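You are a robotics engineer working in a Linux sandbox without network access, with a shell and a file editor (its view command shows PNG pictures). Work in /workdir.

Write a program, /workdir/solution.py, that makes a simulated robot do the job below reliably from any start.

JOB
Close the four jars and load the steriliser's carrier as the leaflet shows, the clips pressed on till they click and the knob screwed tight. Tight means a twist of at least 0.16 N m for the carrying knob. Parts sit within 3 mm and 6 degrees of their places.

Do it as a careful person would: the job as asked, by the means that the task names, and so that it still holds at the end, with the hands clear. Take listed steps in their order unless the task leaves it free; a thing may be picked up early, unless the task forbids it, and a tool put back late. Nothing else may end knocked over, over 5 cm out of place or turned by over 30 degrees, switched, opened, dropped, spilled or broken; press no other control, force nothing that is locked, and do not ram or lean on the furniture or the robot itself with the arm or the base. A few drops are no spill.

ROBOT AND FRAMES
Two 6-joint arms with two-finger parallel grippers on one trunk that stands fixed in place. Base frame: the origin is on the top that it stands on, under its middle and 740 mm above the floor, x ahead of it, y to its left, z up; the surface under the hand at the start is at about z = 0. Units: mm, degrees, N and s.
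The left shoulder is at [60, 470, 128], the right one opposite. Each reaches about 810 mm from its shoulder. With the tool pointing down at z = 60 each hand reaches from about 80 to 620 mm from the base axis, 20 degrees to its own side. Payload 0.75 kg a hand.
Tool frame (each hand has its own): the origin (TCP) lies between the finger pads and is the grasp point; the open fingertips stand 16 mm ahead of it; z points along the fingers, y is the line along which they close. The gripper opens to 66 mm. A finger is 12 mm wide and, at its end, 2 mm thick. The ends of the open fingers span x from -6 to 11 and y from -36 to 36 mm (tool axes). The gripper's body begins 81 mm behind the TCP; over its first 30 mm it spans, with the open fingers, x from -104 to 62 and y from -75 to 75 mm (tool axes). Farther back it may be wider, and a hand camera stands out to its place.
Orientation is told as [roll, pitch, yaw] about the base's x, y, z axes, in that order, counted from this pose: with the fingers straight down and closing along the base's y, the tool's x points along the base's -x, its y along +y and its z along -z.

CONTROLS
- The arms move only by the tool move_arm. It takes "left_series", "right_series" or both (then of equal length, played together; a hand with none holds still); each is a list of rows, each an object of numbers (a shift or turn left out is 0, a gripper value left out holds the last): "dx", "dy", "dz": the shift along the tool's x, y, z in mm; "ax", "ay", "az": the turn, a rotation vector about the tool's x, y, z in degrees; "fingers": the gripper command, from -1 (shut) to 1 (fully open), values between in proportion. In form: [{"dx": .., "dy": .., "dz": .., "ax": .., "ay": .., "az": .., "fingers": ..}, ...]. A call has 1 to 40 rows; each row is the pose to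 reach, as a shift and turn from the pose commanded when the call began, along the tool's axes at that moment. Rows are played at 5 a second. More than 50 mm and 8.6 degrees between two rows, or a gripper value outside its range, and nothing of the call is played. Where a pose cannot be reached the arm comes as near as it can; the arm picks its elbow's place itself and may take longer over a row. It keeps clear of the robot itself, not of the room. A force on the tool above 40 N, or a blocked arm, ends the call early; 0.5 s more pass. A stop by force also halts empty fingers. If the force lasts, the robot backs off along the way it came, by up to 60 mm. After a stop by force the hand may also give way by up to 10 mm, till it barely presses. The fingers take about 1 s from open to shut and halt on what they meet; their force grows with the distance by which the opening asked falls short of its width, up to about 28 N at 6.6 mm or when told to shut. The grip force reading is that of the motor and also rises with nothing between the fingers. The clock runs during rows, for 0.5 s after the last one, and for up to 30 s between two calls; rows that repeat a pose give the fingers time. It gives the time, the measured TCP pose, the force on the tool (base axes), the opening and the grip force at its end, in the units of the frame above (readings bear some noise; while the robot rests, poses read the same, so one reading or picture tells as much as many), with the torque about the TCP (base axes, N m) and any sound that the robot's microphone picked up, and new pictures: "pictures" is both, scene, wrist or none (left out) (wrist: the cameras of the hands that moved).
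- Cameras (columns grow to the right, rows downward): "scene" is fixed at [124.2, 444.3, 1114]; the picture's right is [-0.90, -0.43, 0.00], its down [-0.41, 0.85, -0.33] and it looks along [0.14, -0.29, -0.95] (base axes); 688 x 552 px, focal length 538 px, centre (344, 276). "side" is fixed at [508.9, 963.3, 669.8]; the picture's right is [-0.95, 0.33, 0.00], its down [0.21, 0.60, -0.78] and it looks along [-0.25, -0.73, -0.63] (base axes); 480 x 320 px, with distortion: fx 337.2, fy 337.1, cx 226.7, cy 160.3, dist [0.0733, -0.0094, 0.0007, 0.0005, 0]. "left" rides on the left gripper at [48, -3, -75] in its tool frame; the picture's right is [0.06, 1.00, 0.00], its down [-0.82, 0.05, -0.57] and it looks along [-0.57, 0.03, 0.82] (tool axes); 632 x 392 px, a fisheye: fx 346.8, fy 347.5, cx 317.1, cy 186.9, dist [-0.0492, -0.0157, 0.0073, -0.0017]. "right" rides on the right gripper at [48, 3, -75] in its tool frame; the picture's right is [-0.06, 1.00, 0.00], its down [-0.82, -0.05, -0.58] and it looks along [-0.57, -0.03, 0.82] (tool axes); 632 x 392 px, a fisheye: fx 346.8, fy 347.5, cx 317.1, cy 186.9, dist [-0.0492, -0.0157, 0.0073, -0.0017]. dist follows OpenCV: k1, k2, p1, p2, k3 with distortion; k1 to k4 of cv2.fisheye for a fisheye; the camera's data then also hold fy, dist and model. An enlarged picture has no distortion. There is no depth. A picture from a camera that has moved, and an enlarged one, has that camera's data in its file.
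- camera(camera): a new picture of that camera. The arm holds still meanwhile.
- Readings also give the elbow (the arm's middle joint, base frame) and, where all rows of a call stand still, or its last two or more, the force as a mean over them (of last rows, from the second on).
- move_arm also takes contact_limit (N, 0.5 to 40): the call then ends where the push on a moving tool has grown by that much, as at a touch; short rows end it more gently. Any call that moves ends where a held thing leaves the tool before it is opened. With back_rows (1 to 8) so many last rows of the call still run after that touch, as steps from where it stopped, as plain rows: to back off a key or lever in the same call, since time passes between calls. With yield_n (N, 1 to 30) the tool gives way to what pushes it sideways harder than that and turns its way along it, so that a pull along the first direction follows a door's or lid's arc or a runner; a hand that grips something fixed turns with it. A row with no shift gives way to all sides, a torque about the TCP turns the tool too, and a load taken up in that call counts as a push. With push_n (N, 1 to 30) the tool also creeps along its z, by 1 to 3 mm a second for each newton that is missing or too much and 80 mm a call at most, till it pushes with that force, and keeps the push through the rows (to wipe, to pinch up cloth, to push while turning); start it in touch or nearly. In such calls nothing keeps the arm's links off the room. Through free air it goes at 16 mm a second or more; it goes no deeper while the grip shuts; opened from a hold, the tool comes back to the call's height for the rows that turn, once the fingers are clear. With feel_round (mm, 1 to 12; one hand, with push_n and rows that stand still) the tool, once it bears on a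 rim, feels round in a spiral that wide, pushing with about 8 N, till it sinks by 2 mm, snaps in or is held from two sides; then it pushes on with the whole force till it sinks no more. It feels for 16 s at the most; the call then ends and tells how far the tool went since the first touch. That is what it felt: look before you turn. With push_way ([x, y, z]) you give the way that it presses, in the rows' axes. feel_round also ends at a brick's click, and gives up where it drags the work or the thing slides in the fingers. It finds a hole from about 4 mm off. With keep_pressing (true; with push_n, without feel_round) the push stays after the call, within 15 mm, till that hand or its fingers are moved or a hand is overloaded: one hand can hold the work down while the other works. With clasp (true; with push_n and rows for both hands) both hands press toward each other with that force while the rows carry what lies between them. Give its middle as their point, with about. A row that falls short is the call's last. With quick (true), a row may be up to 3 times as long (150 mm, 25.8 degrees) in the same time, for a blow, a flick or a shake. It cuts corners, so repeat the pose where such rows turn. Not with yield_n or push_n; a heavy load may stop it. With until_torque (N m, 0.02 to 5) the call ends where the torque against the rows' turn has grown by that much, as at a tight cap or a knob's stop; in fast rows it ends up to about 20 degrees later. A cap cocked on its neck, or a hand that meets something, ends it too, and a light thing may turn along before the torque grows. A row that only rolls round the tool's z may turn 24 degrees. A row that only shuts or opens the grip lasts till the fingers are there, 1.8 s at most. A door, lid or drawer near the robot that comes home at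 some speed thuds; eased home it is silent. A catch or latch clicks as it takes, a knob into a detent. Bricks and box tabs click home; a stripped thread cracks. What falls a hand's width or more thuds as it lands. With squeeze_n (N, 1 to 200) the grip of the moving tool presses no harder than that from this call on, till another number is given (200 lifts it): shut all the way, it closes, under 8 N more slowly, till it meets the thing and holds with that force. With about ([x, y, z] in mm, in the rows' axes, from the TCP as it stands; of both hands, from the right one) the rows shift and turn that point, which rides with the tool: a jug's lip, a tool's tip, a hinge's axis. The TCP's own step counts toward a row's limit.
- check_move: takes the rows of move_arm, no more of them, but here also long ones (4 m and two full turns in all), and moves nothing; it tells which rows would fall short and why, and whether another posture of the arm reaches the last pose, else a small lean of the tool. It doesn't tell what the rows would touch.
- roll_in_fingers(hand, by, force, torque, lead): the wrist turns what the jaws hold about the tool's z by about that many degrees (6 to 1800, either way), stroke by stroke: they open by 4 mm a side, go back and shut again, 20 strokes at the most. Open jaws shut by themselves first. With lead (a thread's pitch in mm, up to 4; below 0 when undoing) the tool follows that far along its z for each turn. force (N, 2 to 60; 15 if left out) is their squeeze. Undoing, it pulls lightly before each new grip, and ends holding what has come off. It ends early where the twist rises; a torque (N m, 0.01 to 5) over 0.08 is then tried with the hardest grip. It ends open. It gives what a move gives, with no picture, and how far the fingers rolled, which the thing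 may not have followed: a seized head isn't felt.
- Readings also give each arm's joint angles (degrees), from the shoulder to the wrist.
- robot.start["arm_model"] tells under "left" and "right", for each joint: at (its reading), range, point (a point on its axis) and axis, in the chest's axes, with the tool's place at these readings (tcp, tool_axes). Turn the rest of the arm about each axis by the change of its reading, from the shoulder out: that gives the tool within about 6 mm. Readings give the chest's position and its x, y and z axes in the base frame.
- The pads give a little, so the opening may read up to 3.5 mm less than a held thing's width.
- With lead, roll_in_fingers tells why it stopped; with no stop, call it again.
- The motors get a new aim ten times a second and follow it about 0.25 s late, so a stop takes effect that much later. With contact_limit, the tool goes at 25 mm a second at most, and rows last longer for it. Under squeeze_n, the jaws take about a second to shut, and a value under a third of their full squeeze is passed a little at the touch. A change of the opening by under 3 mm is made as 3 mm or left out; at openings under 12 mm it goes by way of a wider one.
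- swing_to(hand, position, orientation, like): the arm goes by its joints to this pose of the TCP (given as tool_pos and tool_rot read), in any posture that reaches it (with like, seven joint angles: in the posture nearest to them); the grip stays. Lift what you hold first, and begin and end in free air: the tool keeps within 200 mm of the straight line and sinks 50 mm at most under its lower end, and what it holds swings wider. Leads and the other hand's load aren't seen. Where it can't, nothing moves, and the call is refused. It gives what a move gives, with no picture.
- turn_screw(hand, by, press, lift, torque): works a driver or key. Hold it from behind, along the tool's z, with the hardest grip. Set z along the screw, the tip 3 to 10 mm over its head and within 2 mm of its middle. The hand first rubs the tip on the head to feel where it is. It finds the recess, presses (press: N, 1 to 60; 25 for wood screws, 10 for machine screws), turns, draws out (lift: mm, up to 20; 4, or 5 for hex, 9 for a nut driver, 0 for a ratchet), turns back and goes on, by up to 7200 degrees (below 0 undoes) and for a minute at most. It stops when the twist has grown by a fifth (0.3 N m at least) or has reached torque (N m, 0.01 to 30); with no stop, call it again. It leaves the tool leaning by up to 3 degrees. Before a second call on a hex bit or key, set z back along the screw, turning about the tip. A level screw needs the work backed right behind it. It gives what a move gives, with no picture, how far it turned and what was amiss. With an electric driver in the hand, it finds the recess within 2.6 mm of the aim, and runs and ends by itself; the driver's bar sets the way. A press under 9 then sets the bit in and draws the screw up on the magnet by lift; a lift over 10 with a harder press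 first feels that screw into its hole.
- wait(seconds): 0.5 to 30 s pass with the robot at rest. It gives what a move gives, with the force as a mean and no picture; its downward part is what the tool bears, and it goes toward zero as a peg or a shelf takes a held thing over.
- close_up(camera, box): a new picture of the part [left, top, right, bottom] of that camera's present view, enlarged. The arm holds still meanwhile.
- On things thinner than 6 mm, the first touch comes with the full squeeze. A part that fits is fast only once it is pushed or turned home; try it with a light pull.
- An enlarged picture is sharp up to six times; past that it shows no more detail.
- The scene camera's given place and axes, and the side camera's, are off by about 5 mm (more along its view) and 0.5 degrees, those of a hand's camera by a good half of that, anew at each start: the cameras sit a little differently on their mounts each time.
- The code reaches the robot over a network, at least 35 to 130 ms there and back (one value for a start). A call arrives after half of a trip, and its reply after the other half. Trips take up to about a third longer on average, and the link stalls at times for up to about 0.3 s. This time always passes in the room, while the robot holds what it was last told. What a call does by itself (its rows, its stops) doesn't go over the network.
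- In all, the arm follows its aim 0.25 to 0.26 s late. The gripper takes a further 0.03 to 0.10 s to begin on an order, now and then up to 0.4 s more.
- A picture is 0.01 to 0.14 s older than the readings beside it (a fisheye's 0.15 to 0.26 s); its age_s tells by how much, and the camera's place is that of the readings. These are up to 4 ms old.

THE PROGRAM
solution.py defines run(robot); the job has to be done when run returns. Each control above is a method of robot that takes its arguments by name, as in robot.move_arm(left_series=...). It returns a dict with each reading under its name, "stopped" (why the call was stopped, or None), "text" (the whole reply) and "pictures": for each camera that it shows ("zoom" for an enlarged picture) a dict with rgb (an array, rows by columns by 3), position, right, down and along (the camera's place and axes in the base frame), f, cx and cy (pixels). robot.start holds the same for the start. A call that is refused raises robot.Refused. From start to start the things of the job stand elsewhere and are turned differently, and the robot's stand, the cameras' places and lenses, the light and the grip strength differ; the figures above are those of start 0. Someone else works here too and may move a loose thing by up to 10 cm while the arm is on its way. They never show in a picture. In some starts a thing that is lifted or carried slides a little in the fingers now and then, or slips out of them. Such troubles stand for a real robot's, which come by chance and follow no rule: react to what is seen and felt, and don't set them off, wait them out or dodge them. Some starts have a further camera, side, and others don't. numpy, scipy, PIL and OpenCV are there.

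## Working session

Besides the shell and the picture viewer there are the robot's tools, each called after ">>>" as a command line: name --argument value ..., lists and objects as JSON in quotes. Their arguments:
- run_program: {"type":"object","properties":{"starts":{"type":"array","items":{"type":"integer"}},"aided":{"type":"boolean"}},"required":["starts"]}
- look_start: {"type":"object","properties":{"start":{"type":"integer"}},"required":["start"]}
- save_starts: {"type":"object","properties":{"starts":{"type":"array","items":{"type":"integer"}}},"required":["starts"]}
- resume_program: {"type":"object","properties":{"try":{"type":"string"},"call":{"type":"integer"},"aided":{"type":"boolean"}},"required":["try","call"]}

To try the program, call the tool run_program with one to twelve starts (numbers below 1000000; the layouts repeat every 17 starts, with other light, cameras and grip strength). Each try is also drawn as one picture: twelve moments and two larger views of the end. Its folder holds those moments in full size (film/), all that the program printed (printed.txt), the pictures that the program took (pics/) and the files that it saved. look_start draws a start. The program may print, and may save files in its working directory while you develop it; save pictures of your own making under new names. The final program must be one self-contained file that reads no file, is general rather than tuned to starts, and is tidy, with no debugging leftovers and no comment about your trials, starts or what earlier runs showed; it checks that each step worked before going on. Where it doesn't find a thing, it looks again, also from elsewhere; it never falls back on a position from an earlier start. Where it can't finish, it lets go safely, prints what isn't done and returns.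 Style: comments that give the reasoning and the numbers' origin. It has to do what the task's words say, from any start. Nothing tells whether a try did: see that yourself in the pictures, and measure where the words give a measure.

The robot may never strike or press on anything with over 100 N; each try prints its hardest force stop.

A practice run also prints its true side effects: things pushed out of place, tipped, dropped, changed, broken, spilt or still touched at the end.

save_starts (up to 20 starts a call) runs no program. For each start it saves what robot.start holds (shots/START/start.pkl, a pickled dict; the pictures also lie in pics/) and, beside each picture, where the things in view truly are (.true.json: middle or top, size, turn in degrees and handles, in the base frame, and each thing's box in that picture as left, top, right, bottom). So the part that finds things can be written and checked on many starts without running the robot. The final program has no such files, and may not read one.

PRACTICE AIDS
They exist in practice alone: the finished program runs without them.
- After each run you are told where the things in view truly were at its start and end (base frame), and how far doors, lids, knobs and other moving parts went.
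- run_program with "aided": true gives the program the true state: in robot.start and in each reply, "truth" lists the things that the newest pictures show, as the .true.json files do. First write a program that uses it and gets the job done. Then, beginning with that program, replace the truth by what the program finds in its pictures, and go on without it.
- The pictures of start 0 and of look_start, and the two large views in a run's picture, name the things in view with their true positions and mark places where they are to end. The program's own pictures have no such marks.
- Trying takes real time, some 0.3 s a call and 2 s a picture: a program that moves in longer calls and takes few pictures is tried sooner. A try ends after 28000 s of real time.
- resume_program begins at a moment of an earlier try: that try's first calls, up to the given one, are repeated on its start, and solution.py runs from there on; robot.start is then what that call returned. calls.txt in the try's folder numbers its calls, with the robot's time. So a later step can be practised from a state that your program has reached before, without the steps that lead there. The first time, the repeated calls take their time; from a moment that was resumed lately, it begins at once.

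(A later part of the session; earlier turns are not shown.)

```bash
cd /workdir; cat src/h_bench.py
```

```text
# ---------------------------------------------------------------------------------------------
# What stands where, and where the arms truly are
# ---------------------------------------------------------------------------------------------

OPEN_HAND = hand_balls(FULL_OPENING)
FOLDED = [-35, 112, 0, 103, 0]      # shoulder to wrist, with the fingertips 260 mm above the table
FAR_WALL = block(1000, 0, 2000, 0, (150, 2000))
ANYWHERE = block(400, 0, 195, 0, (300, 700))    # the table, as high as the thermometer


def levelled(pose):
    """The pose set upright on the table."""
    return shift(*pose[:2, 3]) @ turn("z", bearing(pose[:3, 0]))


def viewpoints(arm, point, distances, slants, blocks):
    """The postures from which the hand camera sees the point, just beyond the fingertips."""
    around, slant, roll, distance = grid(np.arange(0, 360, 30), slants, np.arange(0, 360, 45), distances).T
    cameras = (shift(*point) @ turn("z", around) @ turn("y", slant) @ turn("z", roll)
               @ shift(0, 0, distance) @ turn("x", 169))
    postures = arm.solve(cameras @ inverse(arm.mount))
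    postures = postures[arm.allows(postures) & (np.abs(postures[:, 3]) < 70) & (postures[:, 4] > 25)]
    return postures[arm_clearance(arm, postures, OPEN_HAND, blocks) > 30]


class Calibration:
    """Finds an arm's errors from hand pictures of its own fingers and of the empty carrier."""

    VIEWS = 9
    MODEL_ERROR = [0.25, 0.25, 0.25, 0.05, 0.05, 0.05]  # what the chain leaves unexplained

    def __init__(self, arm, carrier):
        self.arm, self.carrier = arm, carrier
        self.doubt = np.diag(arm.SPREAD)    # its columns are the ways in which the errors may be off
        self.fingers = None

    @staticmethod
    def sighting(view, fit, floor):
        """A fit as the camera sees it, and the matrix that turns a miss into standard deviations."""
        axes = np.kron(np.eye(2), view.pose[:3, :3])
        covariance = np.linalg.inv(axes.T @ fit.weight @ axes + 1e-4 * np.eye(6)) + np.diag(np.square(floor))
        return inverse(view.pose) @ fit.pose, np.linalg.cholesky(np.linalg.inv(covariance)).T

    def best_postures(self, blocks):
        """Pick, one by one, the views that tell the most about the errors."""
        arm = self.arm
        postures = viewpoints(arm, self.carrier[:3, 3] + [0, 0, 30], [260, 330], [10, 25, 40], blocks)
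        seen = [inverse(arm.camera(postures, arm.errors + 0.01 * way)) @ self.carrier for way in (0, *self.doubt)]
        slopes = np.stack([gap(pose, seen[0]) / 0.01 / self.MODEL_ERROR for pose in seen[1:]], -1)
        gains, known, chosen = np.swapaxes(slopes, 1, 2) @ slopes, np.eye(24), []
        for _ in range(self.VIEWS):
            chosen.append(np.argmax(np.linalg.slogdet(known + gains)[1]))
            known = known + gains[chosen[-1]]
            gains[chosen[-1]] = 0
        return sorted(postures[chosen], key=lambda joints: joints[5])

    def see_fingers(self, views):
        arm = self.arm
        views = [view.at(arm.mount) for view in views]
        for view in views:
            view.hidden = np.zeros_like(view.hidden)
        fit = Fit(finger_shape(FULL_OPENING), views, np.eye(4), about(arm.mount[:3, 3], np.eye(4), arm.SPREAD[arm.MOUNT]),
                  widths=(25, 18, 12, 8, 6, 4, 3, 2, 1.5, 1.5))
        if fit.score < 0.6:
            raise Trouble(f"the {arm.side} camera does not make out its fingers")
        self.fingers = self.sighting(views[0], fit, [0.1] * 6)

    def see_carrier(self, joints, view):
        """The carrier as this view shows it, searched for wherever the errors may yet put it."""
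        view = view.at(self.arm.camera(joints))
        errors = self.arm.errors + np.random.default_rng(0).normal(size=(80, 24)) @ self.doubt.T
        guesses = view.pose @ inverse(self.arm.camera(joints, errors)) @ self.carrier
        loose, across = [20, 20, 20, 3, 3, 3], view.pose[:3, :3]
        fit = locate(CARRIER_SHAPE, view, guesses, loose, 12, 3, across)
        closer = [nudge(fit.pose, [*(depth * across[:, 2]), 0, 0, 0]) for depth in (0, -3, 3, -6, 6)]
        fit = locate(CARRIER_SHAPE, view, closer, loose, 4, 1, across, keep=2)
        log('cal',self.arm.side,round(fit.score,2),round(fit.seen,2))  # DEV
        return [(joints, *self.sighting(view, fit, self.MODEL_ERROR))] if fit.score > 0.74 else []

    def solve(self, sightings):
        """Fit the errors to the sightings, and tell how many of these agree with the result."""
        arm = self.arm
        joints, seen, scales = map(np.array, zip(*sightings))

        def misses(amounts):
            errors = arm.USUAL + arm.SPREAD * amounts
            carrier = scales @ gap(inverse(arm.camera(joints, errors)) @ self.carrier, seen)[..., None]
            fingers = self.fingers[1] @ gap(inverse(nudge(arm.mount, errors[arm.MOUNT])), self.fingers[0])
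            return np.concatenate([carrier.ravel(), fingers, amounts])

        result = optimize.least_squares(misses, (arm.errors - arm.USUAL) / arm.SPREAD, loss="soft_l1", f_scale=2)
        arm.errors = arm.USUAL + arm.SPREAD * result.x
        self.doubt = arm.SPREAD[:, None] * np.linalg.cholesky(np.linalg.inv(result.jac.T @ result.jac))
        log('cal miss',length(result.fun[:-30].reshape(-1, 6)))  # DEV
        return np.sum(length(result.fun[:-30].reshape(-1, 6)) < 8)

    def run(self, blocks):
        arm, shots, sightings = self.arm, [], []
        outline = apply(self.carrier, np.vstack([grid([-88, 88], [-88, 88], [0]), [0, 0, STUD_TOP]]))
        for posture in self.best_postures(blocks):
            arm.go(route(arm, posture, OPEN_HAND, blocks))
            shots.append((arm.joints, arm.picture(outline, 35)))
        self.see_fingers([arm.lens] + [view for _, view in shots[::2]])
        for shot in shots:
            sightings += self.see_carrier(*shot)
            if sightings:
                self.solve(sightings)
        # The first views were searched with little to go by, so all are looked at once more.
        sightings = [sighting for shot in shots for sighting in self.see_carrier(*shot)]
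        if len(sightings) < 7 or self.solve(sightings) < 7:
            raise Trouble(f"the {arm.side} camera's views of the carrier do not agree")


class Bench:
    """The arms, the scene camera and all that is known about the things on the table."""

    def __init__(self, robot):
        self.robot = robot
        self.arms = [Arm(robot, "left"), Arm(robot, "right")]
        self.scene = View(robot.start["pictures"]["scene"])
        self.things = []
        self.parked = set()
        self.lost = []          # things that were not where they were thought to be
        self.unsafe = []        # blocks that cover where a missing thing may stand

    def all(self, *kinds):
        return [thing for thing in self.things if thing.kind in kinds]

    @property
    def carrier(self):
        return self.all(CARRIER)[0]

    def blocks(self, *leave_out):
        return [*ROBOT_BLOCKS, FAR_WALL, *self.unsafe,
                *(part for thing in self.things if thing not in leave_out for part in thing.blocks())]

    def bulk(self, arm):
        """The balls that ride with this hand, and the blocks that they have to keep clear of."""
        return hand_balls(arm.opening), self.blocks()

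    def go_by_joints(self, arm, posture, pace=40):
        arm.go(route(arm, posture, *self.bulk(arm)), pace)

    def go_to(self, arm, tool):
        self.go_by_joints(arm, arm.solve(tool))

    # ----- clearing the view

    def park(self, arm, waist=90):
        """Fold the arm over its foot and swing it aside, out of the other's way and the camera's."""
        waist = np.copysign(waist, SHOULDERS[arm.side][1, 3])
        if arm not in self.parked:
            self.go_by_joints(arm, np.array([arm.joints[0], *FOLDED]))
        if abs(arm.joints[0] - waist) > 5:
            arm.go([[arm.joints[0], *FOLDED], [waist, *FOLDED]])
        self.parked.add(arm)

    def clear_view(self):
        """Swing the arms behind the table, where they hide the least from the scene camera."""
        for arm in sorted(self.arms, key=lambda arm: arm in self.parked):
            self.park(arm, 155)
            arm.go([[arm.joints[0], -15, 100, 0, 95, 0]])

    def use(self, arm):
        """Only one arm works at a time, so that the two never meet."""
        for other in set(self.arms) - self.parked - {arm}:
            self.park(other)
        if arm in self.parked:
            arm.go([[arm.joints[0], *FOLDED], [0, *FOLDED]])
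            self.parked.remove(arm)

    # ----- the scene camera

    def without_robot(self, view):
        view.hide(grid([-45, 45], [-45, 45], [0, 60]), 2)
        for arm in self.arms:
            upper, fore, tool = arm.links(arm.joints)
            for link, corners in ((SHOULDERS[arm.side], grid([-75, 75], [-75, 75], [-128, -40])),
                                  (SHOULDERS[arm.side] @ turn("z", 45), grid([-80, 80], [-80, 80], [-128])),
                                  (upper, grid([-25, 25], [-40, 40], [0, 300])),
                                  (upper, grid([-20, 90], [-50, 50], [265, 335])),
                                  (fore, grid([0, 300], [-25, 25], [-25, 25])),
                                  (tool, grid([-100, 55], [-25, 25], [-135, -80])),
                                  (tool, grid([-30, 30], [-70, 70], [-200, -60])),
                                  (tool, grid([-15, 15], [-1, 1], [-60, 16]) * [1, arm.opening / 2 + 10, 1])):
                view.hide(apply(link, corners), 2)
        return view

    def close_up(self, points):
        box = self.scene.box_round(points, 8, self.scene.size[0] / self.scene.size[1])
        shot = self.robot.close_up(camera="scene", box=box)["pictures"]["zoom"]
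        return self.without_robot(View(shot).at(self.scene.pose))

    def overview(self):
        """The scene picture three times enlarged, pieced together from nine close-ups."""
        whole = self.robot.camera(camera="scene")["pictures"]["scene"]
        (width, height), centre = self.scene.size, 3 * self.scene.centre
        canvas = np.zeros((3 * height, 3 * width, 3), np.uint8)
        for left, top in itertools.product(*(np.linspace(0, size * 2 // 3, 3, dtype=int) for size in (width, height))):
            box = [int(v) for v in (left, top, min(width, left + width // 3 + 1), top + height // 3)]
            tile = View(self.robot.close_up(camera="scene", box=box)["pictures"]["zoom"])
            # Each close-up has its own exposure, which would leave edges at the seams.
            gain = whole["rgb"][box[1]:box[3], box[0]:box[2]].mean() / tile.rgb.mean()
            zoom = 3 * self.scene.focal[0] / tile.focal[0]
            cv2.warpAffine((tile.rgb * gain).clip(0, 255).astype(np.uint8),
                           np.column_stack([zoom * np.eye(2), centre - zoom * tile.centre]),
                           canvas.shape[1::-1], canvas, cv2.INTER_LINEAR, cv2.BORDER_TRANSPARENT)
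        view = View(dict(whole, rgb=canvas, f=3 * self.scene.focal[0], fy=3 * self.scene.focal[1], cx=centre[0], cy=centre[1]))
        SAVE.setdefault('overviews',[]).append(pack(self.without_robot(view.at(self.scene.pose))))  # DEV
        return self.without_robot(view.at(self.scene.pose))

    def measure_carrier(self, rough):
        """The empty carrier's exact pose. Since it stands level, it also shows the scene camera's error."""
        view = self.close_up(rough.points)
        fit = locate(CARRIER_SHAPE, view, [nudge(rough.pose, [0, 0, z, 0, 0, yaw])
                                           for z in (0, -8, 8) for yaw in (0, -2, 2)], [8, 8, 10, 0.7, 0.7, 5], 4, 0.8)
        # Only the tube tells one quarter turn from another.
        fit = max((Fit(CARRIER_SHAPE, [view], fit.pose @ turn("z", quarter), [2, 2, 5, 0.5, 0.5, 2])
                   for quarter in (0, 90, 180, 270)), key=lambda fit: fit.score)
        log('scene carrier',to_six(fit.pose),fit.score)  # DEV
        if fit.score < 0.7:
            raise Trouble("the carrier is not clearly seen")
        self.scene.pose = levelled(fit.pose) @ inverse(fit.pose) @ self.scene.pose
        return Thing(CARRIER, levelled(fit.pose))

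    # ----- finding everything

    def missing(self):
        return [kind for kind in KINDS if len(self.all(kind)) < kind.count]

    def add_from(self, view):
        """Take up the missing things that the view shows, and tell where else they may be."""
        hints = []
        for kind in self.missing():
            found = search(kind, kind.rests, view, self.things)[:kind.count - len(self.all(kind))]
            log('  found',kind.name,['%s %.2f/%.2f'%(t.middle.round(),t.cue,t.score) for t,_ in found])  # DEV
            self.things += [thing for thing, margin in found if margin >= 0]
            hints += [thing.middle for thing, margin in found if margin < 0]
        # Until the tall things have been found, they may stand anywhere.
        self.unsafe = [] if self.all(THERMOMETER) and self.all(LEAFLET) else [ANYWHERE]
        return hints

    def postures_over(self, spot, distances, slants):
        """The nearer arm that can look at the spot, and its postures for that, the steepest first."""
        for arm in sorted(self.arms, key=lambda arm: length(SHOULDERS[arm.side][:3, 3] - spot)):
            postures = viewpoints(arm, spot, distances, slants, self.blocks())
            if len(postures):
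                self.use(arm)
                steepness = unit(arm.camera(postures)[:, :3, 3] - spot)[:, 2] - np.abs(postures[:, 5]) / 2000
                return arm, postures[np.argsort(-steepness)]
        return None, []

    def views_of(self, spots):
        """A wide picture from a hand's camera of each spot that an arm gets over."""
        for spot in spots:
            arm, postures = self.postures_over(spot, [330, 400], [0, 15, 30])
            if arm:
                self.go_by_joints(arm, postures[0])
                log('look_around',spot,[k.name for k in self.missing()])  # DEV
                yield arm.picture()

    @staticmethod
    def spots_left(view):
        """Spots all over the table; first those of which this view shows the least."""
        spots = grid([120, 330, 540], np.arange(-600, 601, 200), [0])
        blind = ndimage.uniform_filter(1.0 - plan_view(view, 0)[1], 100)
        return spots[np.argsort(-blind[np.searchsorted(PLAN_X, spots[:, 0]), np.searchsorted(PLAN_Y, spots[:, 1])])]

    def set_up(self):
        """Find the things and calibrate both arms."""
        self.unsafe = [ANYWHERE]
        self.clear_view()
        view = self.overview()
        rough = search(CARRIER, CARRIER.rests, view, [])
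        if not rough:
            raise Trouble("the carrier is not seen")
        self.things = [self.measure_carrier(rough[0][0])]
        view = view.at(self.scene.pose)
        view.layers = {}
        spots = [*self.add_from(view), *self.spots_left(view)]
        log('missing',[k.name for k in self.missing()])  # DEV
        for arm in self.arms:
            self.use(arm)
            Calibration(arm, self.carrier.pose).run(self.blocks())
        for view in self.views_of(itertools.takewhile(lambda _: self.missing(), spots)):
            SAVE.setdefault('looks',[]).append(pack(view))  # DEV
            self.add_from(view)
        self.unsafe = []
        snap(self);[log(t.kind.name,to_six(t.pose)) for t in self.things]  # DEV

    # ----- finding a thing again

    def two_views(self, thing):
        """Close pictures of a thing's place, from above and from about 30 degrees aside."""
        spot, reach = thing.middle * [1, 1, 0] + 15 * UP, np.ptp(thing.kind.points, axis=0).max() / 2 + 20
        arm, postures = self.postures_over(spot, np.array([170, 230, 300]) + 0.7 * reach, [12, 30, 45, 55])
        if not arm:
            return []
        sights = unit(arm.camera(postures)[:, :3, 3] - spot)
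        aside = np.argmin(travel(postures - postures[0]) / 60 + 8 * np.abs(sights @ sights[0] - 0.85))
        views = []
        for posture in postures[[0, aside]]:
            self.go_by_joints(arm, posture)
            views.append(arm.picture(np.vstack([spot + grid([-reach, reach], [-reach, reach], [0]), thing.points])))
        return views

    def examine(self, thing):
        """Tell whether the thing lies here, and find how: after a fall it may lean or be overturned.

        One picture allows many poses, so a second one has to bear the pose out.
        """
        views, shape, best = self.two_views(thing), thing.kind.shape, (0, thing.pose)
        levels = {0, *(part[-1] for other in self.things for part in other.blocks()
                       if part[-1] < 130 and beside(*thing.middle[:2], part) < 10)}
        shifts = grid(np.arange(-24, 25, 3), np.arange(-24, 25, 3), [0])
        for tips, tilt in (([], 2), ([14, 30], 12)):
            if not views or best[0] > thing.kind.enough[1] + 0.2:
                break
            for start in scan(shape, views[0], ways_to_lie(thing, levels, tips), shifts, 3, 10, ()):
                middle = Thing(thing.kind, start).middle
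                first = Fit(shape, views[:1], start, about(middle, start, [6, 6, 8, tilt, tilt, 10]),
                            widths=np.geomspace(3, 0.3, 8) * views[0].scale(start))
                second = locate(shape, views[1], [first.pose], about(middle, first.pose, [2, 2, 3, 2, 2, 2]), 4, 1,
                                views[1].pose[:3, :3], keep=1, centred=True)
                score = min(first.score, second.score) * (min(first.seen, second.seen) > 0.4)
                best = max(best, (score, second.pose), key=lambda pair: pair[0])
            log('EXAMINE',thing.kind.name,thing.middle,levels,tips,'score %.2f'%best[0],to_six(best[1]),lean(best[1]));[show(v,shape,best[1]) for v in views];truth(thing.kind.name,thing.middle)  # DEV
        thing.pose = best[1]
        return best[0] > thing.kind.enough[1]

    def sightings(self, kind, lost):
        """Where a missing thing may lie: close to where it was lost, or else anywhere on the table."""
        def in_view(view):
            others = [thing for thing in self.things if thing.kind is not kind]
            outside = [thing for thing in others if length((thing.pose - self.carrier.pose)[:2, 3]) > 107]
            for hidden in (others, outside):    # it may also have fallen into the carrier
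                found = search(kind, [*kind.rests, *kind.fallen], view, hidden)
                log('  found',kind.name,['%s %.2f/%.2f'%(t.middle.round(),t.cue,t.score) for t,_ in found])  # DEV
                yield from [thing for thing, margin in found
                            if margin > -0.3 and not any(thing.near(known, 15) for known in self.all(kind))][:2]

        if lost:
            for view in self.views_of([lost.middle * [1, 1, 0]]):
                yield from in_view(view)
            yield Thing(kind, lost.pose)
        self.clear_view()
        overview = self.overview()
        spots = self.spots_left(overview)
        yield from in_view(overview)
        for view in self.views_of(spots):
            yield from in_view(view)

    def find(self, kind, lost=None):
        """Search till one more thing of this kind is found, or there is nowhere left to look."""
        # It may have been moved by 10 cm, and stand in the way there.
        self.unsafe = [block(*lost.middle[:2], np.ptp(kind.points[:, 2]) + 6, 130)] if lost else []
        # What has been lost at one place again and again is likely a shadow or a glint.
        ruled_out = [thing for thing in self.lost if thing.kind is kind
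                     and sum(other.kind is kind and other.near(thing, 10) for other in self.lost) > 3]
        try:
            for thing in self.sightings(kind, lost):
                if not any(length((thing.middle - other.middle)[:2]) < 12 for other in ruled_out):
                    ruled_out.append(copy.copy(thing))
                    if self.examine(thing) and not any(thing.near(known, 8) for known in self.all(kind)):
                        self.things.append(thing)
                        return
        finally:
            self.unsafe = []
```

```bash
cd /workdir; cat src/i_plan.py
```

```text
# ---------------------------------------------------------------------------------------------
# Ways to hold each thing, and which of them the arms can use
# ---------------------------------------------------------------------------------------------

TIP, TIP_HALF = np.array([3.25, 0.0, 16.0]), 5.0    # the middle and half width of the fingertips' edge


class Grip:
    """The tool's pose on a thing and the width that it meets there.

    Its cost is added to a plan's. Some grips only serve to shift a thing, not to seat it, and some
    only hold a thing that hangs plumb. With others the fingers are in the way, and the thing has to
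    drop the last millimetres. A light, thin part may be met askew, by any of the angles in skews:
    the closing fingers turn it straight.
    """

    def __init__(self, pose, width, cost=0.0, seats=True, plumb=False, drop=0.0, skews=(0,)):
        self.pose, self.width, self.cost = pose, width, cost
        self.seats, self.plumb, self.drop, self.skews = seats, plumb, drop, skews
        self.opening = min(FULL_OPENING, width + 13 + max(skews) / 10)

    def swivelled(self, poses, skew):
        """The thing's poses, turned about the upright through the fingertips."""
        tips = np.moveaxis(apply(poses @ self.pose, [TIP])[..., 0, :], -1, 0)
        return shift(*tips) @ turn("z", skew) @ shift(*-tips) @ poses


def pinch(height, tilt, depth=0.0):
    """Fingers that close along y and reach depth beyond the point at this height on the z axis.

    They lean by tilt; above 0 the camera is on the upper side.
    """
    return shift(0, 0, height) @ turn("y", 180 + tilt) @ shift(0, 0, depth) @ shift(*-TIP)


def pinch_above(floor, tilt):
    """A pinch for low things: the tip's lower corner is at floor, 3 mm beyond the z axis at most."""
    sin, cos = np.sin(np.radians(tilt)), np.cos(np.radians(tilt))
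    return shift(-np.clip(tilt / 10, -2, 2) * cos, 0, floor + TIP_HALF * abs(sin)) @ pinch(0, tilt)


def touch(height, tilt):
    """Fingertips that press, with their lower corners, on a level at this height."""
    sin, cos = np.sin(np.radians(tilt)), np.cos(np.radians(tilt))
    return shift(-np.sign(tilt) * TIP_HALF * cos) @ pinch(height + TIP_HALF * abs(sin), tilt)


def seal_grips():
    """A ring squashes when it is gripped across, so it is taken by its tab or by its wall."""
    # The camera is on the ring's side of the tab, and the hand leans away from the ring if at all.
    grips = [Grip(shift(35.5 + tilt / 40) @ pinch_above(-0.5, tilt), 10) for tilt in (0, 10, 20, 30, 40)]
    # At the wall, the inner finger would come down on the jar's lip, which stands 4 mm above the seat.
    # Leaning fingers hold the wall by their corners, and may tip the ring.
    return grips + [Grip(turn("z", around) @ shift(25.85) @ turn("z", side) @ pinch_above(-0.5, tilt), 5.5,
                         0.5 + abs(tilt) / 30, drop=5)
                    for around in range(30, 360, 30) for side in (90, -90) for tilt in (0, 15, -15, 30, -30)]


def clip_grips():
    sides = turn("z", [0, 180])     # the camera may be on either side
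    # By the ends of the block, 3 mm from the bar. At 45 degrees this takes a lying clip and stands it up.
    grips = []
    for angle in (0, 20, 45, 60):
        sin, cos = np.sin(np.radians(angle)), np.cos(np.radians(angle))
        tip = shift(0, -min(angle / 22, 5.5 - TIP_HALF * cos), 4 + TIP_HALF * sin) @ turn("z", 90)
        grips += [Grip(tip @ side @ pinch(0, tilt), 26.2, 0.2, tilt >= -20, skews=(0, 10, -10))
                  for side, tilt in zip(sides, (angle, -angle))]
    tilts = (0, 15, -15, 30, -30, 42, -45)
    # Standing, by the sides of the block.
    grips += [Grip(pinch_above(2, tilt), 14) for tilt in tilts]
    # Lying, across the bar and the block, or from the open side by a leg.
    lying, skews = turn("x", -90), (0, 15, -15, 30, -30)
    grips += [Grip(lying @ shift(0, -5.2) @ side @ pinch_above(-5, tilt), 10.4, 0, False, skews=skews)
              for side in sides for tilt in tilts]
    grips += [Grip(lying @ shift(x, 13) @ turn("z", 90) @ side @ pinch_above(-5, way * tilt), 3.5, 0.6, False, skews=skews)
              for x in (-31.5, 31.5) for side, way in zip(sides, (1, -1)) for tilt in (30, 42, 52)]
    return grips


class Handling:
    """How a kind of thing is moved.

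    turns are those about its z axis after which it is the same. It first meets its seat at the
    height mouth above it, and may be set down on the way in the poses of rests. In the hand, where
    it is close and plain to see, its edges have to fit with at least the score sure.
    """

    def __init__(self, grips, turns, mouth, rests, sure):
        self.grips, self.turns, self.mouth, self.rests, self.sure = grips, turn("z", turns), mouth, rests, sure
        self.lift = mouth + 10      # so far it is lifted straight out of a place


ROUND, TILTS = np.arange(0, 360, 15), (0, 10, -10, 20, -20, 30, -30, 40, -40)
YAWS = turn("z", np.arange(0, 360, 30))
# Leaning by these, the hand can turn a round thing from its side onto its foot, or from its head onto its side.
OVERTURNS = (45, -45, -60, 90, -90, 120, 135, -135)
JAR_HANDLING = Handling(
    # It hangs from its flange. A lying jar is held at its middle, where its weight has no lever.
    [Grip(pinch(74.5, tilt, 10), 57.2, plumb=True) for tilt in TILTS]
    + [Grip(pinch(42, tilt, 10), 51.4, 0.3, False) for tilt in OVERTURNS],
    ROUND, RING_TOP - SEAT_LEVEL, [np.eye(4), *(YAWS @ JAR_ON_SIDE.pose)], 0.45)
HANDLING = {
    **{kind: JAR_HANDLING for kind in JARS},
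    SEAL: Handling(seal_grips(), [0], 4, [*YAWS], 0.72),
    # The tips stay above the underside of the rim, which comes to lie on the seal.
    LID: Handling([Grip(pinch_above(8, tilt), 57) for tilt in (*TILTS, -50)]
                  + [Grip(pinch(11.2, tilt, 2), 57, 1, False) for tilt in OVERTURNS],
                  ROUND, 7, [np.eye(4), *(YAWS @ LID_ON_EDGE.pose)], 0.6),
    CLIP: Handling(clip_grips(), [0, 180], 23.4, [*(YAWS @ CLIP_ON_SIDE.pose), *(YAWS[:6] @ CLIP_ON_LEGS.pose)], 0.45),
    # The wrist's roll turns the knob, so the tool's axis runs through it and leans as little as it can.
    KNOB: Handling([Grip(shift(0, 0, 26) @ turn("y", 180 + tilt), 36, min(abs(tilt) / 25, 0.8), abs(tilt) <= 20)
                    for tilt in (*TILTS, 3, -3, 6, -6, 15, -15, -52)]
                   + [Grip(pinch(25, tilt, 4), 36, 1, False) for tilt in OVERTURNS],
                   ROUND, STUD_TOP - WASHER_TOP, [np.eye(4), *(YAWS @ KNOB_ON_SIDE.pose)], 0.45),
    THERMOMETER: Handling([Grip(pinch(176, tilt, 6), 16.6, 0.3, plumb=True) for tilt in (0, 25, -25)]
                          + [Grip(pinch(150, tilt, depth), 14.6, 0.5 * (tilt < 0) - 0.3 * (tilt / 40) ** 2 + 2 / depth)
                             for tilt in (45, 60, 75, -45, -60, -75) for depth in (8, 3)],
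                          ROUND, TUBE_TOP - SEAT_LEVEL, [], 0.45),
}
BACK_OFF = shift(0, 0, -28)     # this far back along the fingers, the open hand is clear of any thing


def posture_cost(arm, tools):
    """How awkward these tool poses are for the arm. The risk of one more move counts as 1."""
    joints = arm.solve(tools)
    _, _, elbow, forearm, wrist, roll = np.moveaxis(joints, -1, 0)
    room = np.minimum(elbow - JOINT_LOW[2], np.min(np.minimum(joints - JOINT_LOW, JOINT_HIGH - joints), -1))
    cost = (0.3 * ((180 - lean(tools)) / 40) ** 2 + 0.4 * np.exp(-np.abs(room) / 6)
            + 0.15 * (forearm / 90) ** 2 + 0.04 * (roll / 160) ** 2 + 0.3 * np.exp(-np.abs(wrist - JOINT_LOW[4]) / 15))
    return np.where(room > 0, cost, np.inf)


def stance_cost(arm, tools, opening, lift, blocks=None):
    """The cost of taking or leaving a thing with the tool at these poses, all of one grip."""
    cost = np.maximum(posture_cost(arm, tools), posture_cost(arm, shift(0, 0, lift) @ tools))
    able = np.isfinite(cost)
    if blocks is not None and able.any():
        # The fingertips may come right down to what the thing lies on, hence the 3 mm.
        passed = shift(0, 0, 3) @ np.array([tools[able], tools[able] @ BACK_OFF, shift(0, 0, lift) @ tools[able]])
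        joints = arm.solve(passed)
        gaps = arm_clearance(arm, joints, hand_balls(opening), blocks, 20).min(0)
        crowding = 0.5 * np.exp(-arm_clearance(arm, joints[0], hand_balls(opening)[24:], blocks, 20).clip(0) / 6)
        cost[able] += np.where((gaps > 1.5) & arm.allows(joints[1]), crowding, np.inf)
    return cost


def turn_costs(arm, handling, grip, poses, blocks, picking=False):
    """The cost of a grip for each of its skews, each of a thing's poses and each of its turns."""
    cost = np.where(grip.plumb & (lean(poses) > 15), np.inf, grip.cost / 2)[:, None]
    return np.array([stance_cost(arm, grip.swivelled(poses[:, None] @ handling.turns, skew) @ grip.pose,
                                 grip.opening, handling.lift, blocks) + cost + abs(skew) / 40
                     for skew in (grip.skews if picking else [0])])


def grip_costs(arms, handling, poses, blocks=None, picking=False):
    """For each of a thing's poses, each arm and each grip, the cost at the best of its turns."""
    return np.moveaxis([[turn_costs(arm, handling, grip, poses, blocks, picking).min((0, 2))
                         for grip in handling.grips] for arm in arms], 2, 0)


def best_turn(arm, thing, grip, pose, blocks, picking=False):
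    """Of the poses in which the thing is the same, the one that suits the arm best, and the skew."""
    handling = HANDLING[thing.kind]
    costs = turn_costs(arm, handling, grip, pose[None], blocks, picking)[:, 0]
    if not np.isfinite(costs.min()):
        raise Trouble(f"the {arm.side} hand has no room for the {thing.kind.name}")
    skew, best = np.unravel_index(costs.argmin(), costs.shape)
    return pose @ handling.turns[best], grip.skews[skew]


def free_spots(blocks):
    """Places on the table with room for any of the things and the fingers, and how crowded they are."""
    spots = grid(np.arange(110, 540, 40), np.arange(-440, 441, 40), [0])
    room = beside(spots[:, :1], spots[:, 1:2], np.array(blocks).T).min(1)
    return spots[room > 55], 0.6 * np.exp(-(room[room > 55] - 55) / 25)


def plan(arms, thing, seat, blocks, seat_blocks, failures):
    """The first move of the cheapest way to a seat: arm, grip, and where to (None for the seat).

    Where no one grip will do, the thing is set down on the table on the way, up to three times.
    Obstacles are checked only at those stops that the cheapest way comes to use. failures holds
    the pairs of arm and grip that have gone wrong; others get their turn first.
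    """
    handling = HANDLING[thing.kind]
    poses = np.array([thing.pose, seat])
    costs = np.vstack([grip_costs(arms, handling, poses[:1], blocks, picking=True),
                       1.5 * grip_costs(arms, handling, poses[1:], seat_blocks)])
    costs[1] += [0 if grip.seats else np.inf for grip in handling.grips]
    costs += [[0.2 * failures.count((arm, grip)) ** 2 for grip in handling.grips] for arm in arms]
    crowding = np.zeros(2)
    # What stands upright is not laid down again.
    rests = np.array([rest for rest in handling.rests if lean(rest) < 45 or lean(thing.pose) > 45])
    if np.min(costs[0] + costs[1]) > 1 and len(rests):
        spots, crowded = free_spots(blocks)
        stops = (shift(*spots.T)[:, None] @ rests).reshape(-1, 4, 4)
        poses, costs = np.vstack([poses, stops]), np.vstack([costs, grip_costs(arms, handling, stops) + 0.05])
        costs[2:] += np.tile(clear_of_table(handling, rests), (len(spots), 1))[:, None]
        crowding = np.append(crowding, np.repeat(crowded, len(rests)))
    unchecked = np.isfinite(costs) & (np.arange(len(poses)) > 1)[:, None, None]
    while True:
        remaining = np.where(np.arange(len(poses)) == 1, 0, np.inf)
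        for _ in range(4):
            onward = costs + (remaining + crowding)[:, None, None]
            totals = 1 + costs + onward.min(0)
            remaining = np.minimum(remaining, totals.min((1, 2)))
        if not np.isfinite(remaining[0]):
            raise Trouble(f"no arm can bring the {thing.kind.name} to its place")
        way, moves = [0], []
        while way[-1] != 1:
            moves.append(np.unravel_index(totals[way[-1]].argmin(), totals.shape[1:]))
            way.append(onward[:, moves[-1][0], moves[-1][1]].argmin())
        doubtful = [(a, g, stop) for (a, g), *ends in zip(moves, way, way[1:]) for stop in ends if unchecked[stop, a, g]]
        if not doubtful:
            log('plan',[(arms[a].side,int(g),round(180-float(lean(poses[n]@handling.grips[g].pose))),poses[n][:2,3].round().tolist()) for (a,g),n in zip(moves,way[1:])],round(remaining[0],2))  # DEV
            return arms[moves[0][0]], handling.grips[moves[0][1]], None if way[1] == 1 else poses[way[1]]
        for a, g, stop in doubtful:
            # Checking the next best stops along with it takes hardly longer.
            batch = np.append(np.argsort(np.where(unchecked[:, a, g], onward[:, a, g], np.inf))[:25], stop)
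            batch = batch[unchecked[batch, a, g]]
            if len(batch):
                costs[batch, a, g] = turn_costs(arms[a], handling, handling.grips[g], poses[batch], blocks)[0].min(1)
                unchecked[batch, a, g] = False


def clear_of_table(handling, rests):
    """For each rest and grip, 0 if the hand stays above the table and else an endless cost."""
    tools = shift(0, 0, 3) @ rests[:, None] @ handling.turns
    return np.transpose([np.where(clearance(carried(tools @ grip.pose, hand_balls(grip.opening)), []).max(1) > 1.5,
                                  0, np.inf) for grip in handling.grips])
```

```bash
cd /workdir; cat src/j_hands.py
```

```text
# ---------------------------------------------------------------------------------------------
# Taking things and putting them down
# ---------------------------------------------------------------------------------------------

def vantage(arm, tool, points, balls, blocks, pillars, mask, rolls):
    """The posture in free air, close to this tool pose, from which the camera best sees the points.

    mask is the camera's view with the fingers, and what they hold, marked as hidden.
    """
    aside, back, up, inward, roll = grid([0, 12, 25, 40, 60, 80], [0, 30, 55], [0, 15, 35, 60, 90, 120], [0, 35], rolls).T
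    home = unit((SHOULDERS[arm.side] - tool)[:2, 3])
    tools = shift(*np.outer(home, inward), up) @ tool @ turn("z", roll) @ shift(aside, 0, -back)
    postures = arm.solve(tools)
    gaps = arm_clearance(arm, postures, balls, blocks, 14)
    able = arm.allows(postures) & (gaps > 4)
    if not able.any():
        raise Trouble(f"the {arm.side} hand has no room to look")
    cameras, points = arm.camera(postures[able]), points[::len(points) // 60 + 1]
    seen = (mask.shows(mask.at(np.eye(4)).pixels(apply(inverse(cameras), points)), 12)
            & [unobstructed(points, camera[:3, 3], pillars) for camera in cameras]).mean(1)
    # A grazing view tells little about the distance.
    grazing = np.maximum(0.55 - unit(cameras[:, :3, 3] - points.mean(0))[:, 2], 0)
    costs = length(tools[:, :3, 3] - tool[:3, 3]) / 450 + np.abs(roll) / 900 + (14 - gaps) / 25
    return postures[able][np.argmax(seen - grazing - costs[able])]


class Load:
    """A thing in a hand. held is its pose in the tool frame, width the opening that it left."""

    PIVOT = TIP - [0, 0, 6]     # the middle of what the pads touch
    # How far the held pose may be off (mm and degrees along the tool's axes). The closing fingers
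    # centre a thing and square it to their pads; later it moves little, unless it slides.
    NEW, KNOWN, SLID = [0.6, 2, 0.6, 0.7, 0.9, 3], [0.4, 0.3, 0.4, 0.4, 1, 0.5], [4, 2, 4, 3, 6, 4]

    def __init__(self, arm, thing, grip, held):
        self.arm, self.thing, self.grip, self.held, self.width = arm, thing, grip, held, arm.opening
        self.handling = HANDLING[thing.kind]
        self.taken_at = arm.tool()

    @property
    def pose(self):
        return self.arm.tool() @ self.held

    def balls(self):
        points = apply(self.held, self.thing.kind.points[::4])
        return np.vstack([hand_balls(self.width), np.column_stack([points, np.full(len(points), 2)])])

    def masked(self, view):
        """The view without the held thing; a seal hides only what lies behind its ring."""
        if self.thing.kind is SEAL:
            for part in turn("z", np.arange(0, 360, 20)):
                view.hide(apply(self.pose @ part, grid([21.5, 29.5], [-5, 5], [0, 4])), 2)
            view.hide(apply(self.pose, grid([26, 40], [-6, 6], [0, 4])), 2)
        else:
            view.hide(apply(self.pose, self.thing.kind.points), 4)
        return view

    def check(self, usual=KNOWN):
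        """See in a picture of the hand whether the thing has slid along the pads or swung on them.

        Much of it is hidden by the fingers, and a free fit would wander along the line of sight.
        So it is held to the usual doubt, unless a slide clearly fits better.
        """
        arm, self.thing.pose = self.arm, self.pose
        view = arm.picture(self.thing.points, 40)
        shape = self.thing.shape_from(view.eye)
        view = view.at(inverse(arm.tool()) @ view.pose)
        fits = []
        for reach, doubt in ((usual[1] + 1, usual), (10, self.SLID)):
            swings = [turn(axis, times * size) for axis, size in zip("yz", doubt[4:]) for times in (0, -1, 1, -2, 2)]
            guesses = shift(*self.PIVOT) @ np.array(swings) @ shift(*-self.PIVOT) @ self.held
            fits.append(locate(shape, view, guesses, about(self.PIVOT, self.held, doubt), reach, 1,
                               np.eye(3)[:, [0, 2, 1]], centred=True))
        fit = fits[int(fits[1].score > fits[0].score + 0.06)]
        slide = to_six(shift(*-self.PIVOT) @ fit.pose @ self.grip.pose @ shift(*self.PIVOT))
        log('in hand',self.thing.kind.name,gap(fit.pose,self.held),'score %.2f %.2f seen %.2f'%(fits[0].score,fits[1].score,fit.seen),'open',arm.opening,'slide',slide,'WIDE %s'%'!' if fit is fits[1] else '');show(view,shape,fit.pose)  # DEV
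        if fit.score < self.handling.sure or abs(arm.opening - self.width) > 4:
            raise Trouble(f"the {self.thing.kind.name} is not held as it should be")
        self.held = fit.pose
        # Beyond this the fingers would be in the way at the seat; so it gets a new grip if it can.
        if self.handling.rests and (length(slide[[0, 2]]) > 8 or length(slide[3:5]) > 11):
            raise Trouble(f"the {self.thing.kind.name} hangs askew")


class Hands(Bench):
    """Moves one thing at a time, and measures it with the hand camera at every step."""

    def __init__(self, robot):
        super().__init__(robot)
        self.load = None

    def pillars(self, thing):
        """What may stand between a camera and the thing that it looks at."""
        return [(*other.pose[:2, 3], 27, other.points[:, 2].max()) for other in self.all(*JARS, LID)
                if lean(other.pose) < 10 and length((other.pose - thing.pose)[:2, 3]) > 20]

    def masked(self, view, thing):
        """The view without the load, and without the clips that lie higher than the thing."""
        for clip in self.all(CLIP):
            if clip.middle[2] > thing.middle[2] + 5 and not (self.load and self.load.thing is clip):
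                view.hide(clip.points, 4)
        return self.load.masked(view) if self.load else view

    def fit(self, arm, thing, spread, settled=False):
        """Fit the thing within spread mm of where it is thought to be, in a new picture.

        The height of a settled thing is known, which counts where only a part of it is in sight.
        """
        view = arm.picture(thing.points, 30 + 2 * spread)
        view = self.masked(view, thing)
        shape, pillars = thing.shape_from(view.eye), self.pillars(thing)
        yaws = [0] if lean(thing.pose) < 10 and thing.kind not in (SEAL, CLIP, CARRIER) else [0, -spread / 2, spread / 2]
        guesses = [nudge(thing.pose, [0, 0, z, 0, 0, yaw]) for z in ([0] if settled else [0, -2, 2]) for yaw in yaws]
        pivot = apply(thing.pose, [shape.edges[:, POINT].mean(0)])[0]
        doubt = [spread, spread, 0.8, 0.5, 0.5, 4] if settled else [3, 3, 2, 1.5, 1.5, 4]
        fit = locate(shape, view, guesses, about(pivot, thing.pose, doubt), spread, max(0.7, spread / 10),
                     pillars=pillars, centred=settled)
        log('measure',thing.kind.name,'moved',gap(fit.pose,thing.pose),'score %.2f seen %.2f'%(fit.score,fit.seen));show(view,shape,fit.pose,pillars)  # DEV
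        return fit

    def measure(self, arm, thing, spread, settled=False):
        """The thing's pose. Where it isn't found at once, it is looked for farther round."""
        for reach in (spread, 2 * spread + 4):
            fit = self.fit(arm, thing, reach, settled)
            if fit.score > thing.kind.enough[1] and fit.seen > 0.1:
                return fit.pose
        raise Lost(thing)

    def bulk(self, arm):
        if self.load and self.load.arm is arm:
            return self.load.balls(), self.blocks(self.load.thing)
        return super().bulk(arm)

    def go_by_joints(self, arm, posture, pace=40):
        """Glass and rubber hang by the pads' friction alone, so a load is carried more slowly."""
        super().go_by_joints(arm, posture, 28 if self.load else pace)

    def look_at(self, arm, thing, tool, spread, settled=False):
        """Measure a thing from close to this tool pose."""
        mask = arm.without_fingers(arm.lens, arm.opening)
        points = apply(thing.pose, thing.shape_from((tool @ arm.mount)[:3, 3] + 60 * UP).edges[:, POINT])
        if thing.kind is CARRIER:   # only the part that the load is to go into matters
            points = points[length((points - (tool @ self.load.held)[:3, 3])[:, :2]) < 40]
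        # An empty hand may also roll its camera round to a better side.
        mask, rolls = (self.load.masked(mask), [0]) if self.load else (mask, [0, 90, -90, 180])
        self.go_by_joints(arm, vantage(arm, tool, points, *self.bulk(arm), self.pillars(thing), mask, rolls))
        return self.measure(arm, thing, spread, settled)

    def take(self, arm, thing, grip, blocks):
        """Grip the thing and lift it out of its place."""
        self.use(arm)
        arm.set_fingers(grip.opening)
        thing.pose, skew = best_turn(arm, thing, grip, thing.pose, blocks, picking=True)
        thing.pose = self.look_at(arm, thing, grip.swivelled(thing.pose, skew) @ grip.pose, 14)
        tool = grip.swivelled(thing.pose, skew) @ grip.pose
        joints = arm.solve(np.array([tool, tool @ BACK_OFF]))
        if (np.any((joints < JOINT_LOW - 4) | (joints > JOINT_HIGH + 4))
                or arm_clearance(arm, joints, hand_balls(grip.opening)[24:], blocks).min() < -3):
            raise Trouble(f"the {thing.kind.name} lies otherwise than was planned for")
        self.go_to(arm, tool @ BACK_OFF)
        arm.settle(tool @ shift(0, 0, -22), TIP, -tool[:3, 2], 1.5)
        # Someone may have moved it since, so one last look before the fingers go down round it.
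        fit = self.fit(arm, thing, 3, settled=True)
        if fit.seen > 0.3 and fit.score < 0.6 * thing.kind.enough[1]:
            raise Lost(thing)
        try:
            self.close_in(arm, tool)
        except Trouble:
            self.open_up(arm, grip.opening)
            raise
        arm.set_fingers(0)
        log('gripped',arm.opening,arm.reply[arm.side+'_finger_force'],'skew',skew)  # DEV
        # The pads give by up to 3.5 mm, and a rubber wall by some more.
        if not max(1, grip.width - 6) < arm.opening < grip.width + 6:
            self.open_up(arm, grip.opening)
            raise Trouble(f"the {thing.kind.name} was missed")
        self.load = Load(arm, thing, grip, inverse(arm.tool()) @ tool @ inverse(grip.pose))
        self.lift(self.load.handling.lift)
        self.load.check(Load.NEW)     # only now does it hang by the grip, and show if it tips

    @staticmethod
    def close_in(arm, tool):
        """Bring the open fingers round a thing in one go if they can, since rocking may push it away."""
        for short in (8, 0):
            arm.advance(tool @ shift(0, 0, -short), catch_up=True)
            log('  in',short,arm.miss(tool @ shift(0, 0, -short), TIP))  # DEV
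            arm.check_free(tool @ shift(0, 0, -short), TIP, 6)
        if length(arm.miss(tool, TIP)) > 1.6:
            arm.settle(tool, TIP, -tool[:3, 2], 1.3)

    def lift(self, height):
        arm = self.load.arm
        arm.go(arm.line(shift(0, 0, height) @ arm.tool()), pace=10)

    def carry(self, place, blocks, hosts=()):
        """Bring the load to just above its place. Tells the tool's pose for it at the place.

        Of the hosts that the load is to sit on, the first that shows is measured from nearly the
        same posture, so that what errors the arm has left cancel out.
        """
        load, arm = self.load, self.load.arm
        self.use(arm)
        lift = shift(0, 0, load.handling.lift)
        place, _ = best_turn(arm, load.thing, load.grip, place, blocks)
        for host in hosts:
            try:
                pose = self.look_at(arm, host, lift @ place @ inverse(load.held), 3, settled=True)
            except Lost:
                if host is hosts[-1]:
                    raise
                continue
            place = shift(*apply(pose @ inverse(host.pose), [place[:3, 3]])[0] - place[:3, 3]) @ place
            host.pose[:2, 3] = pose[:2, 3]
            break
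        self.go_to(arm, lift @ place @ inverse(load.held))
        load.check()
        return place @ inverse(load.held)

    def lower(self, tool, mouth, to=-1.5):
        """Lower the load through the mouth of its place; tells how far above the place it stopped."""
        arm, foot = self.load.arm, self.load.held[:3, 3]
        arm.settle(shift(0, 0, mouth + 3) @ tool, foot, UP, (0.6, 0.6, 2.0))
        for height in np.linspace(mouth + 3, to, int((mouth + 3 - to) / 10) + 2)[1:]:
            stopped = arm.advance(shift(0, 0, height) @ tool)
            log('  down',round(height,1),arm.miss(tool, foot),arm.reply[arm.side+'_wrist_force'],arm.reply['stopped'],arm.reply.get('heard'))  # DEV
            if stopped:
                raise Trouble(f"the {arm.side} arm was stopped: {stopped}")
            # The arm gives by about 1 mm for each newton, so lagging by 7 mm means a light touch.
            if arm.miss(tool, foot)[2] > height + 7:
                break
        return arm.miss(tool, foot)[2]

    @staticmethod
    def open_up(arm, opening):
        arm.set_fingers(opening)
        arm.go(arm.line(arm.tool() @ BACK_OFF), pace=10)

    def let_go(self):
        load, self.load = self.load, None
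        load.thing.pose = load.pose
        self.open_up(load.arm, load.grip.opening)

    def put_down(self, place, blocks):
        """Set the load on the table or the rack, and let go only once it has come down."""
        for _ in range(3):
            tool = self.carry(place, blocks)
            if self.lower(tool, 0) < 5:
                return self.let_go()
            self.lift(10)
        raise Trouble(f"the {self.load.thing.kind.name} does not come down")

    def confirm_load(self):
        """After a trouble, find out whether the hand still holds its load."""
        load = self.load
        load.arm.set_fingers(0)
        if load.arm.opening < max(1, load.width - 4):
            self.load, load.thing.pose = None, load.pose
            raise Lost(load.thing)
        load.width = load.arm.opening

    def put_back(self):
        """Free the hand where it took its load: however that hangs, there is room for both."""
        load = self.load
        self.go_to(load.arm, shift(0, 0, load.handling.lift) @ load.taken_at)
        load.arm.follow(load.arm.line(load.taken_at), pace=5, learn=False, contact_limit=20)
        self.let_go()

    def set_down(self):
        """As a last resort, lower the load straight down till something bears it."""
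        arm = self.load.arm
        drop = apply(self.load.pose, self.load.thing.kind.points)[:, 2].min() + 3
        arm.follow(arm.line(shift(0, 0, -drop) @ arm.tool()), pace=5, learn=False, contact_limit=8)
        self.let_go()

    def reach_over(self, arm, tools, opening, blocks, costs=0):
        """Choose the handiest of these tool poses, and bring the hand to just above it."""
        costs = stance_cost(arm, tools, opening, 18, blocks) + costs
        if not np.isfinite(costs.min()):
            raise Trouble(f"the {arm.side} hand has no room")
        arm.set_fingers(opening)
        self.go_to(arm, shift(0, 0, 18) @ tools[costs.argmin()])
        return tools[costs.argmin()]
```

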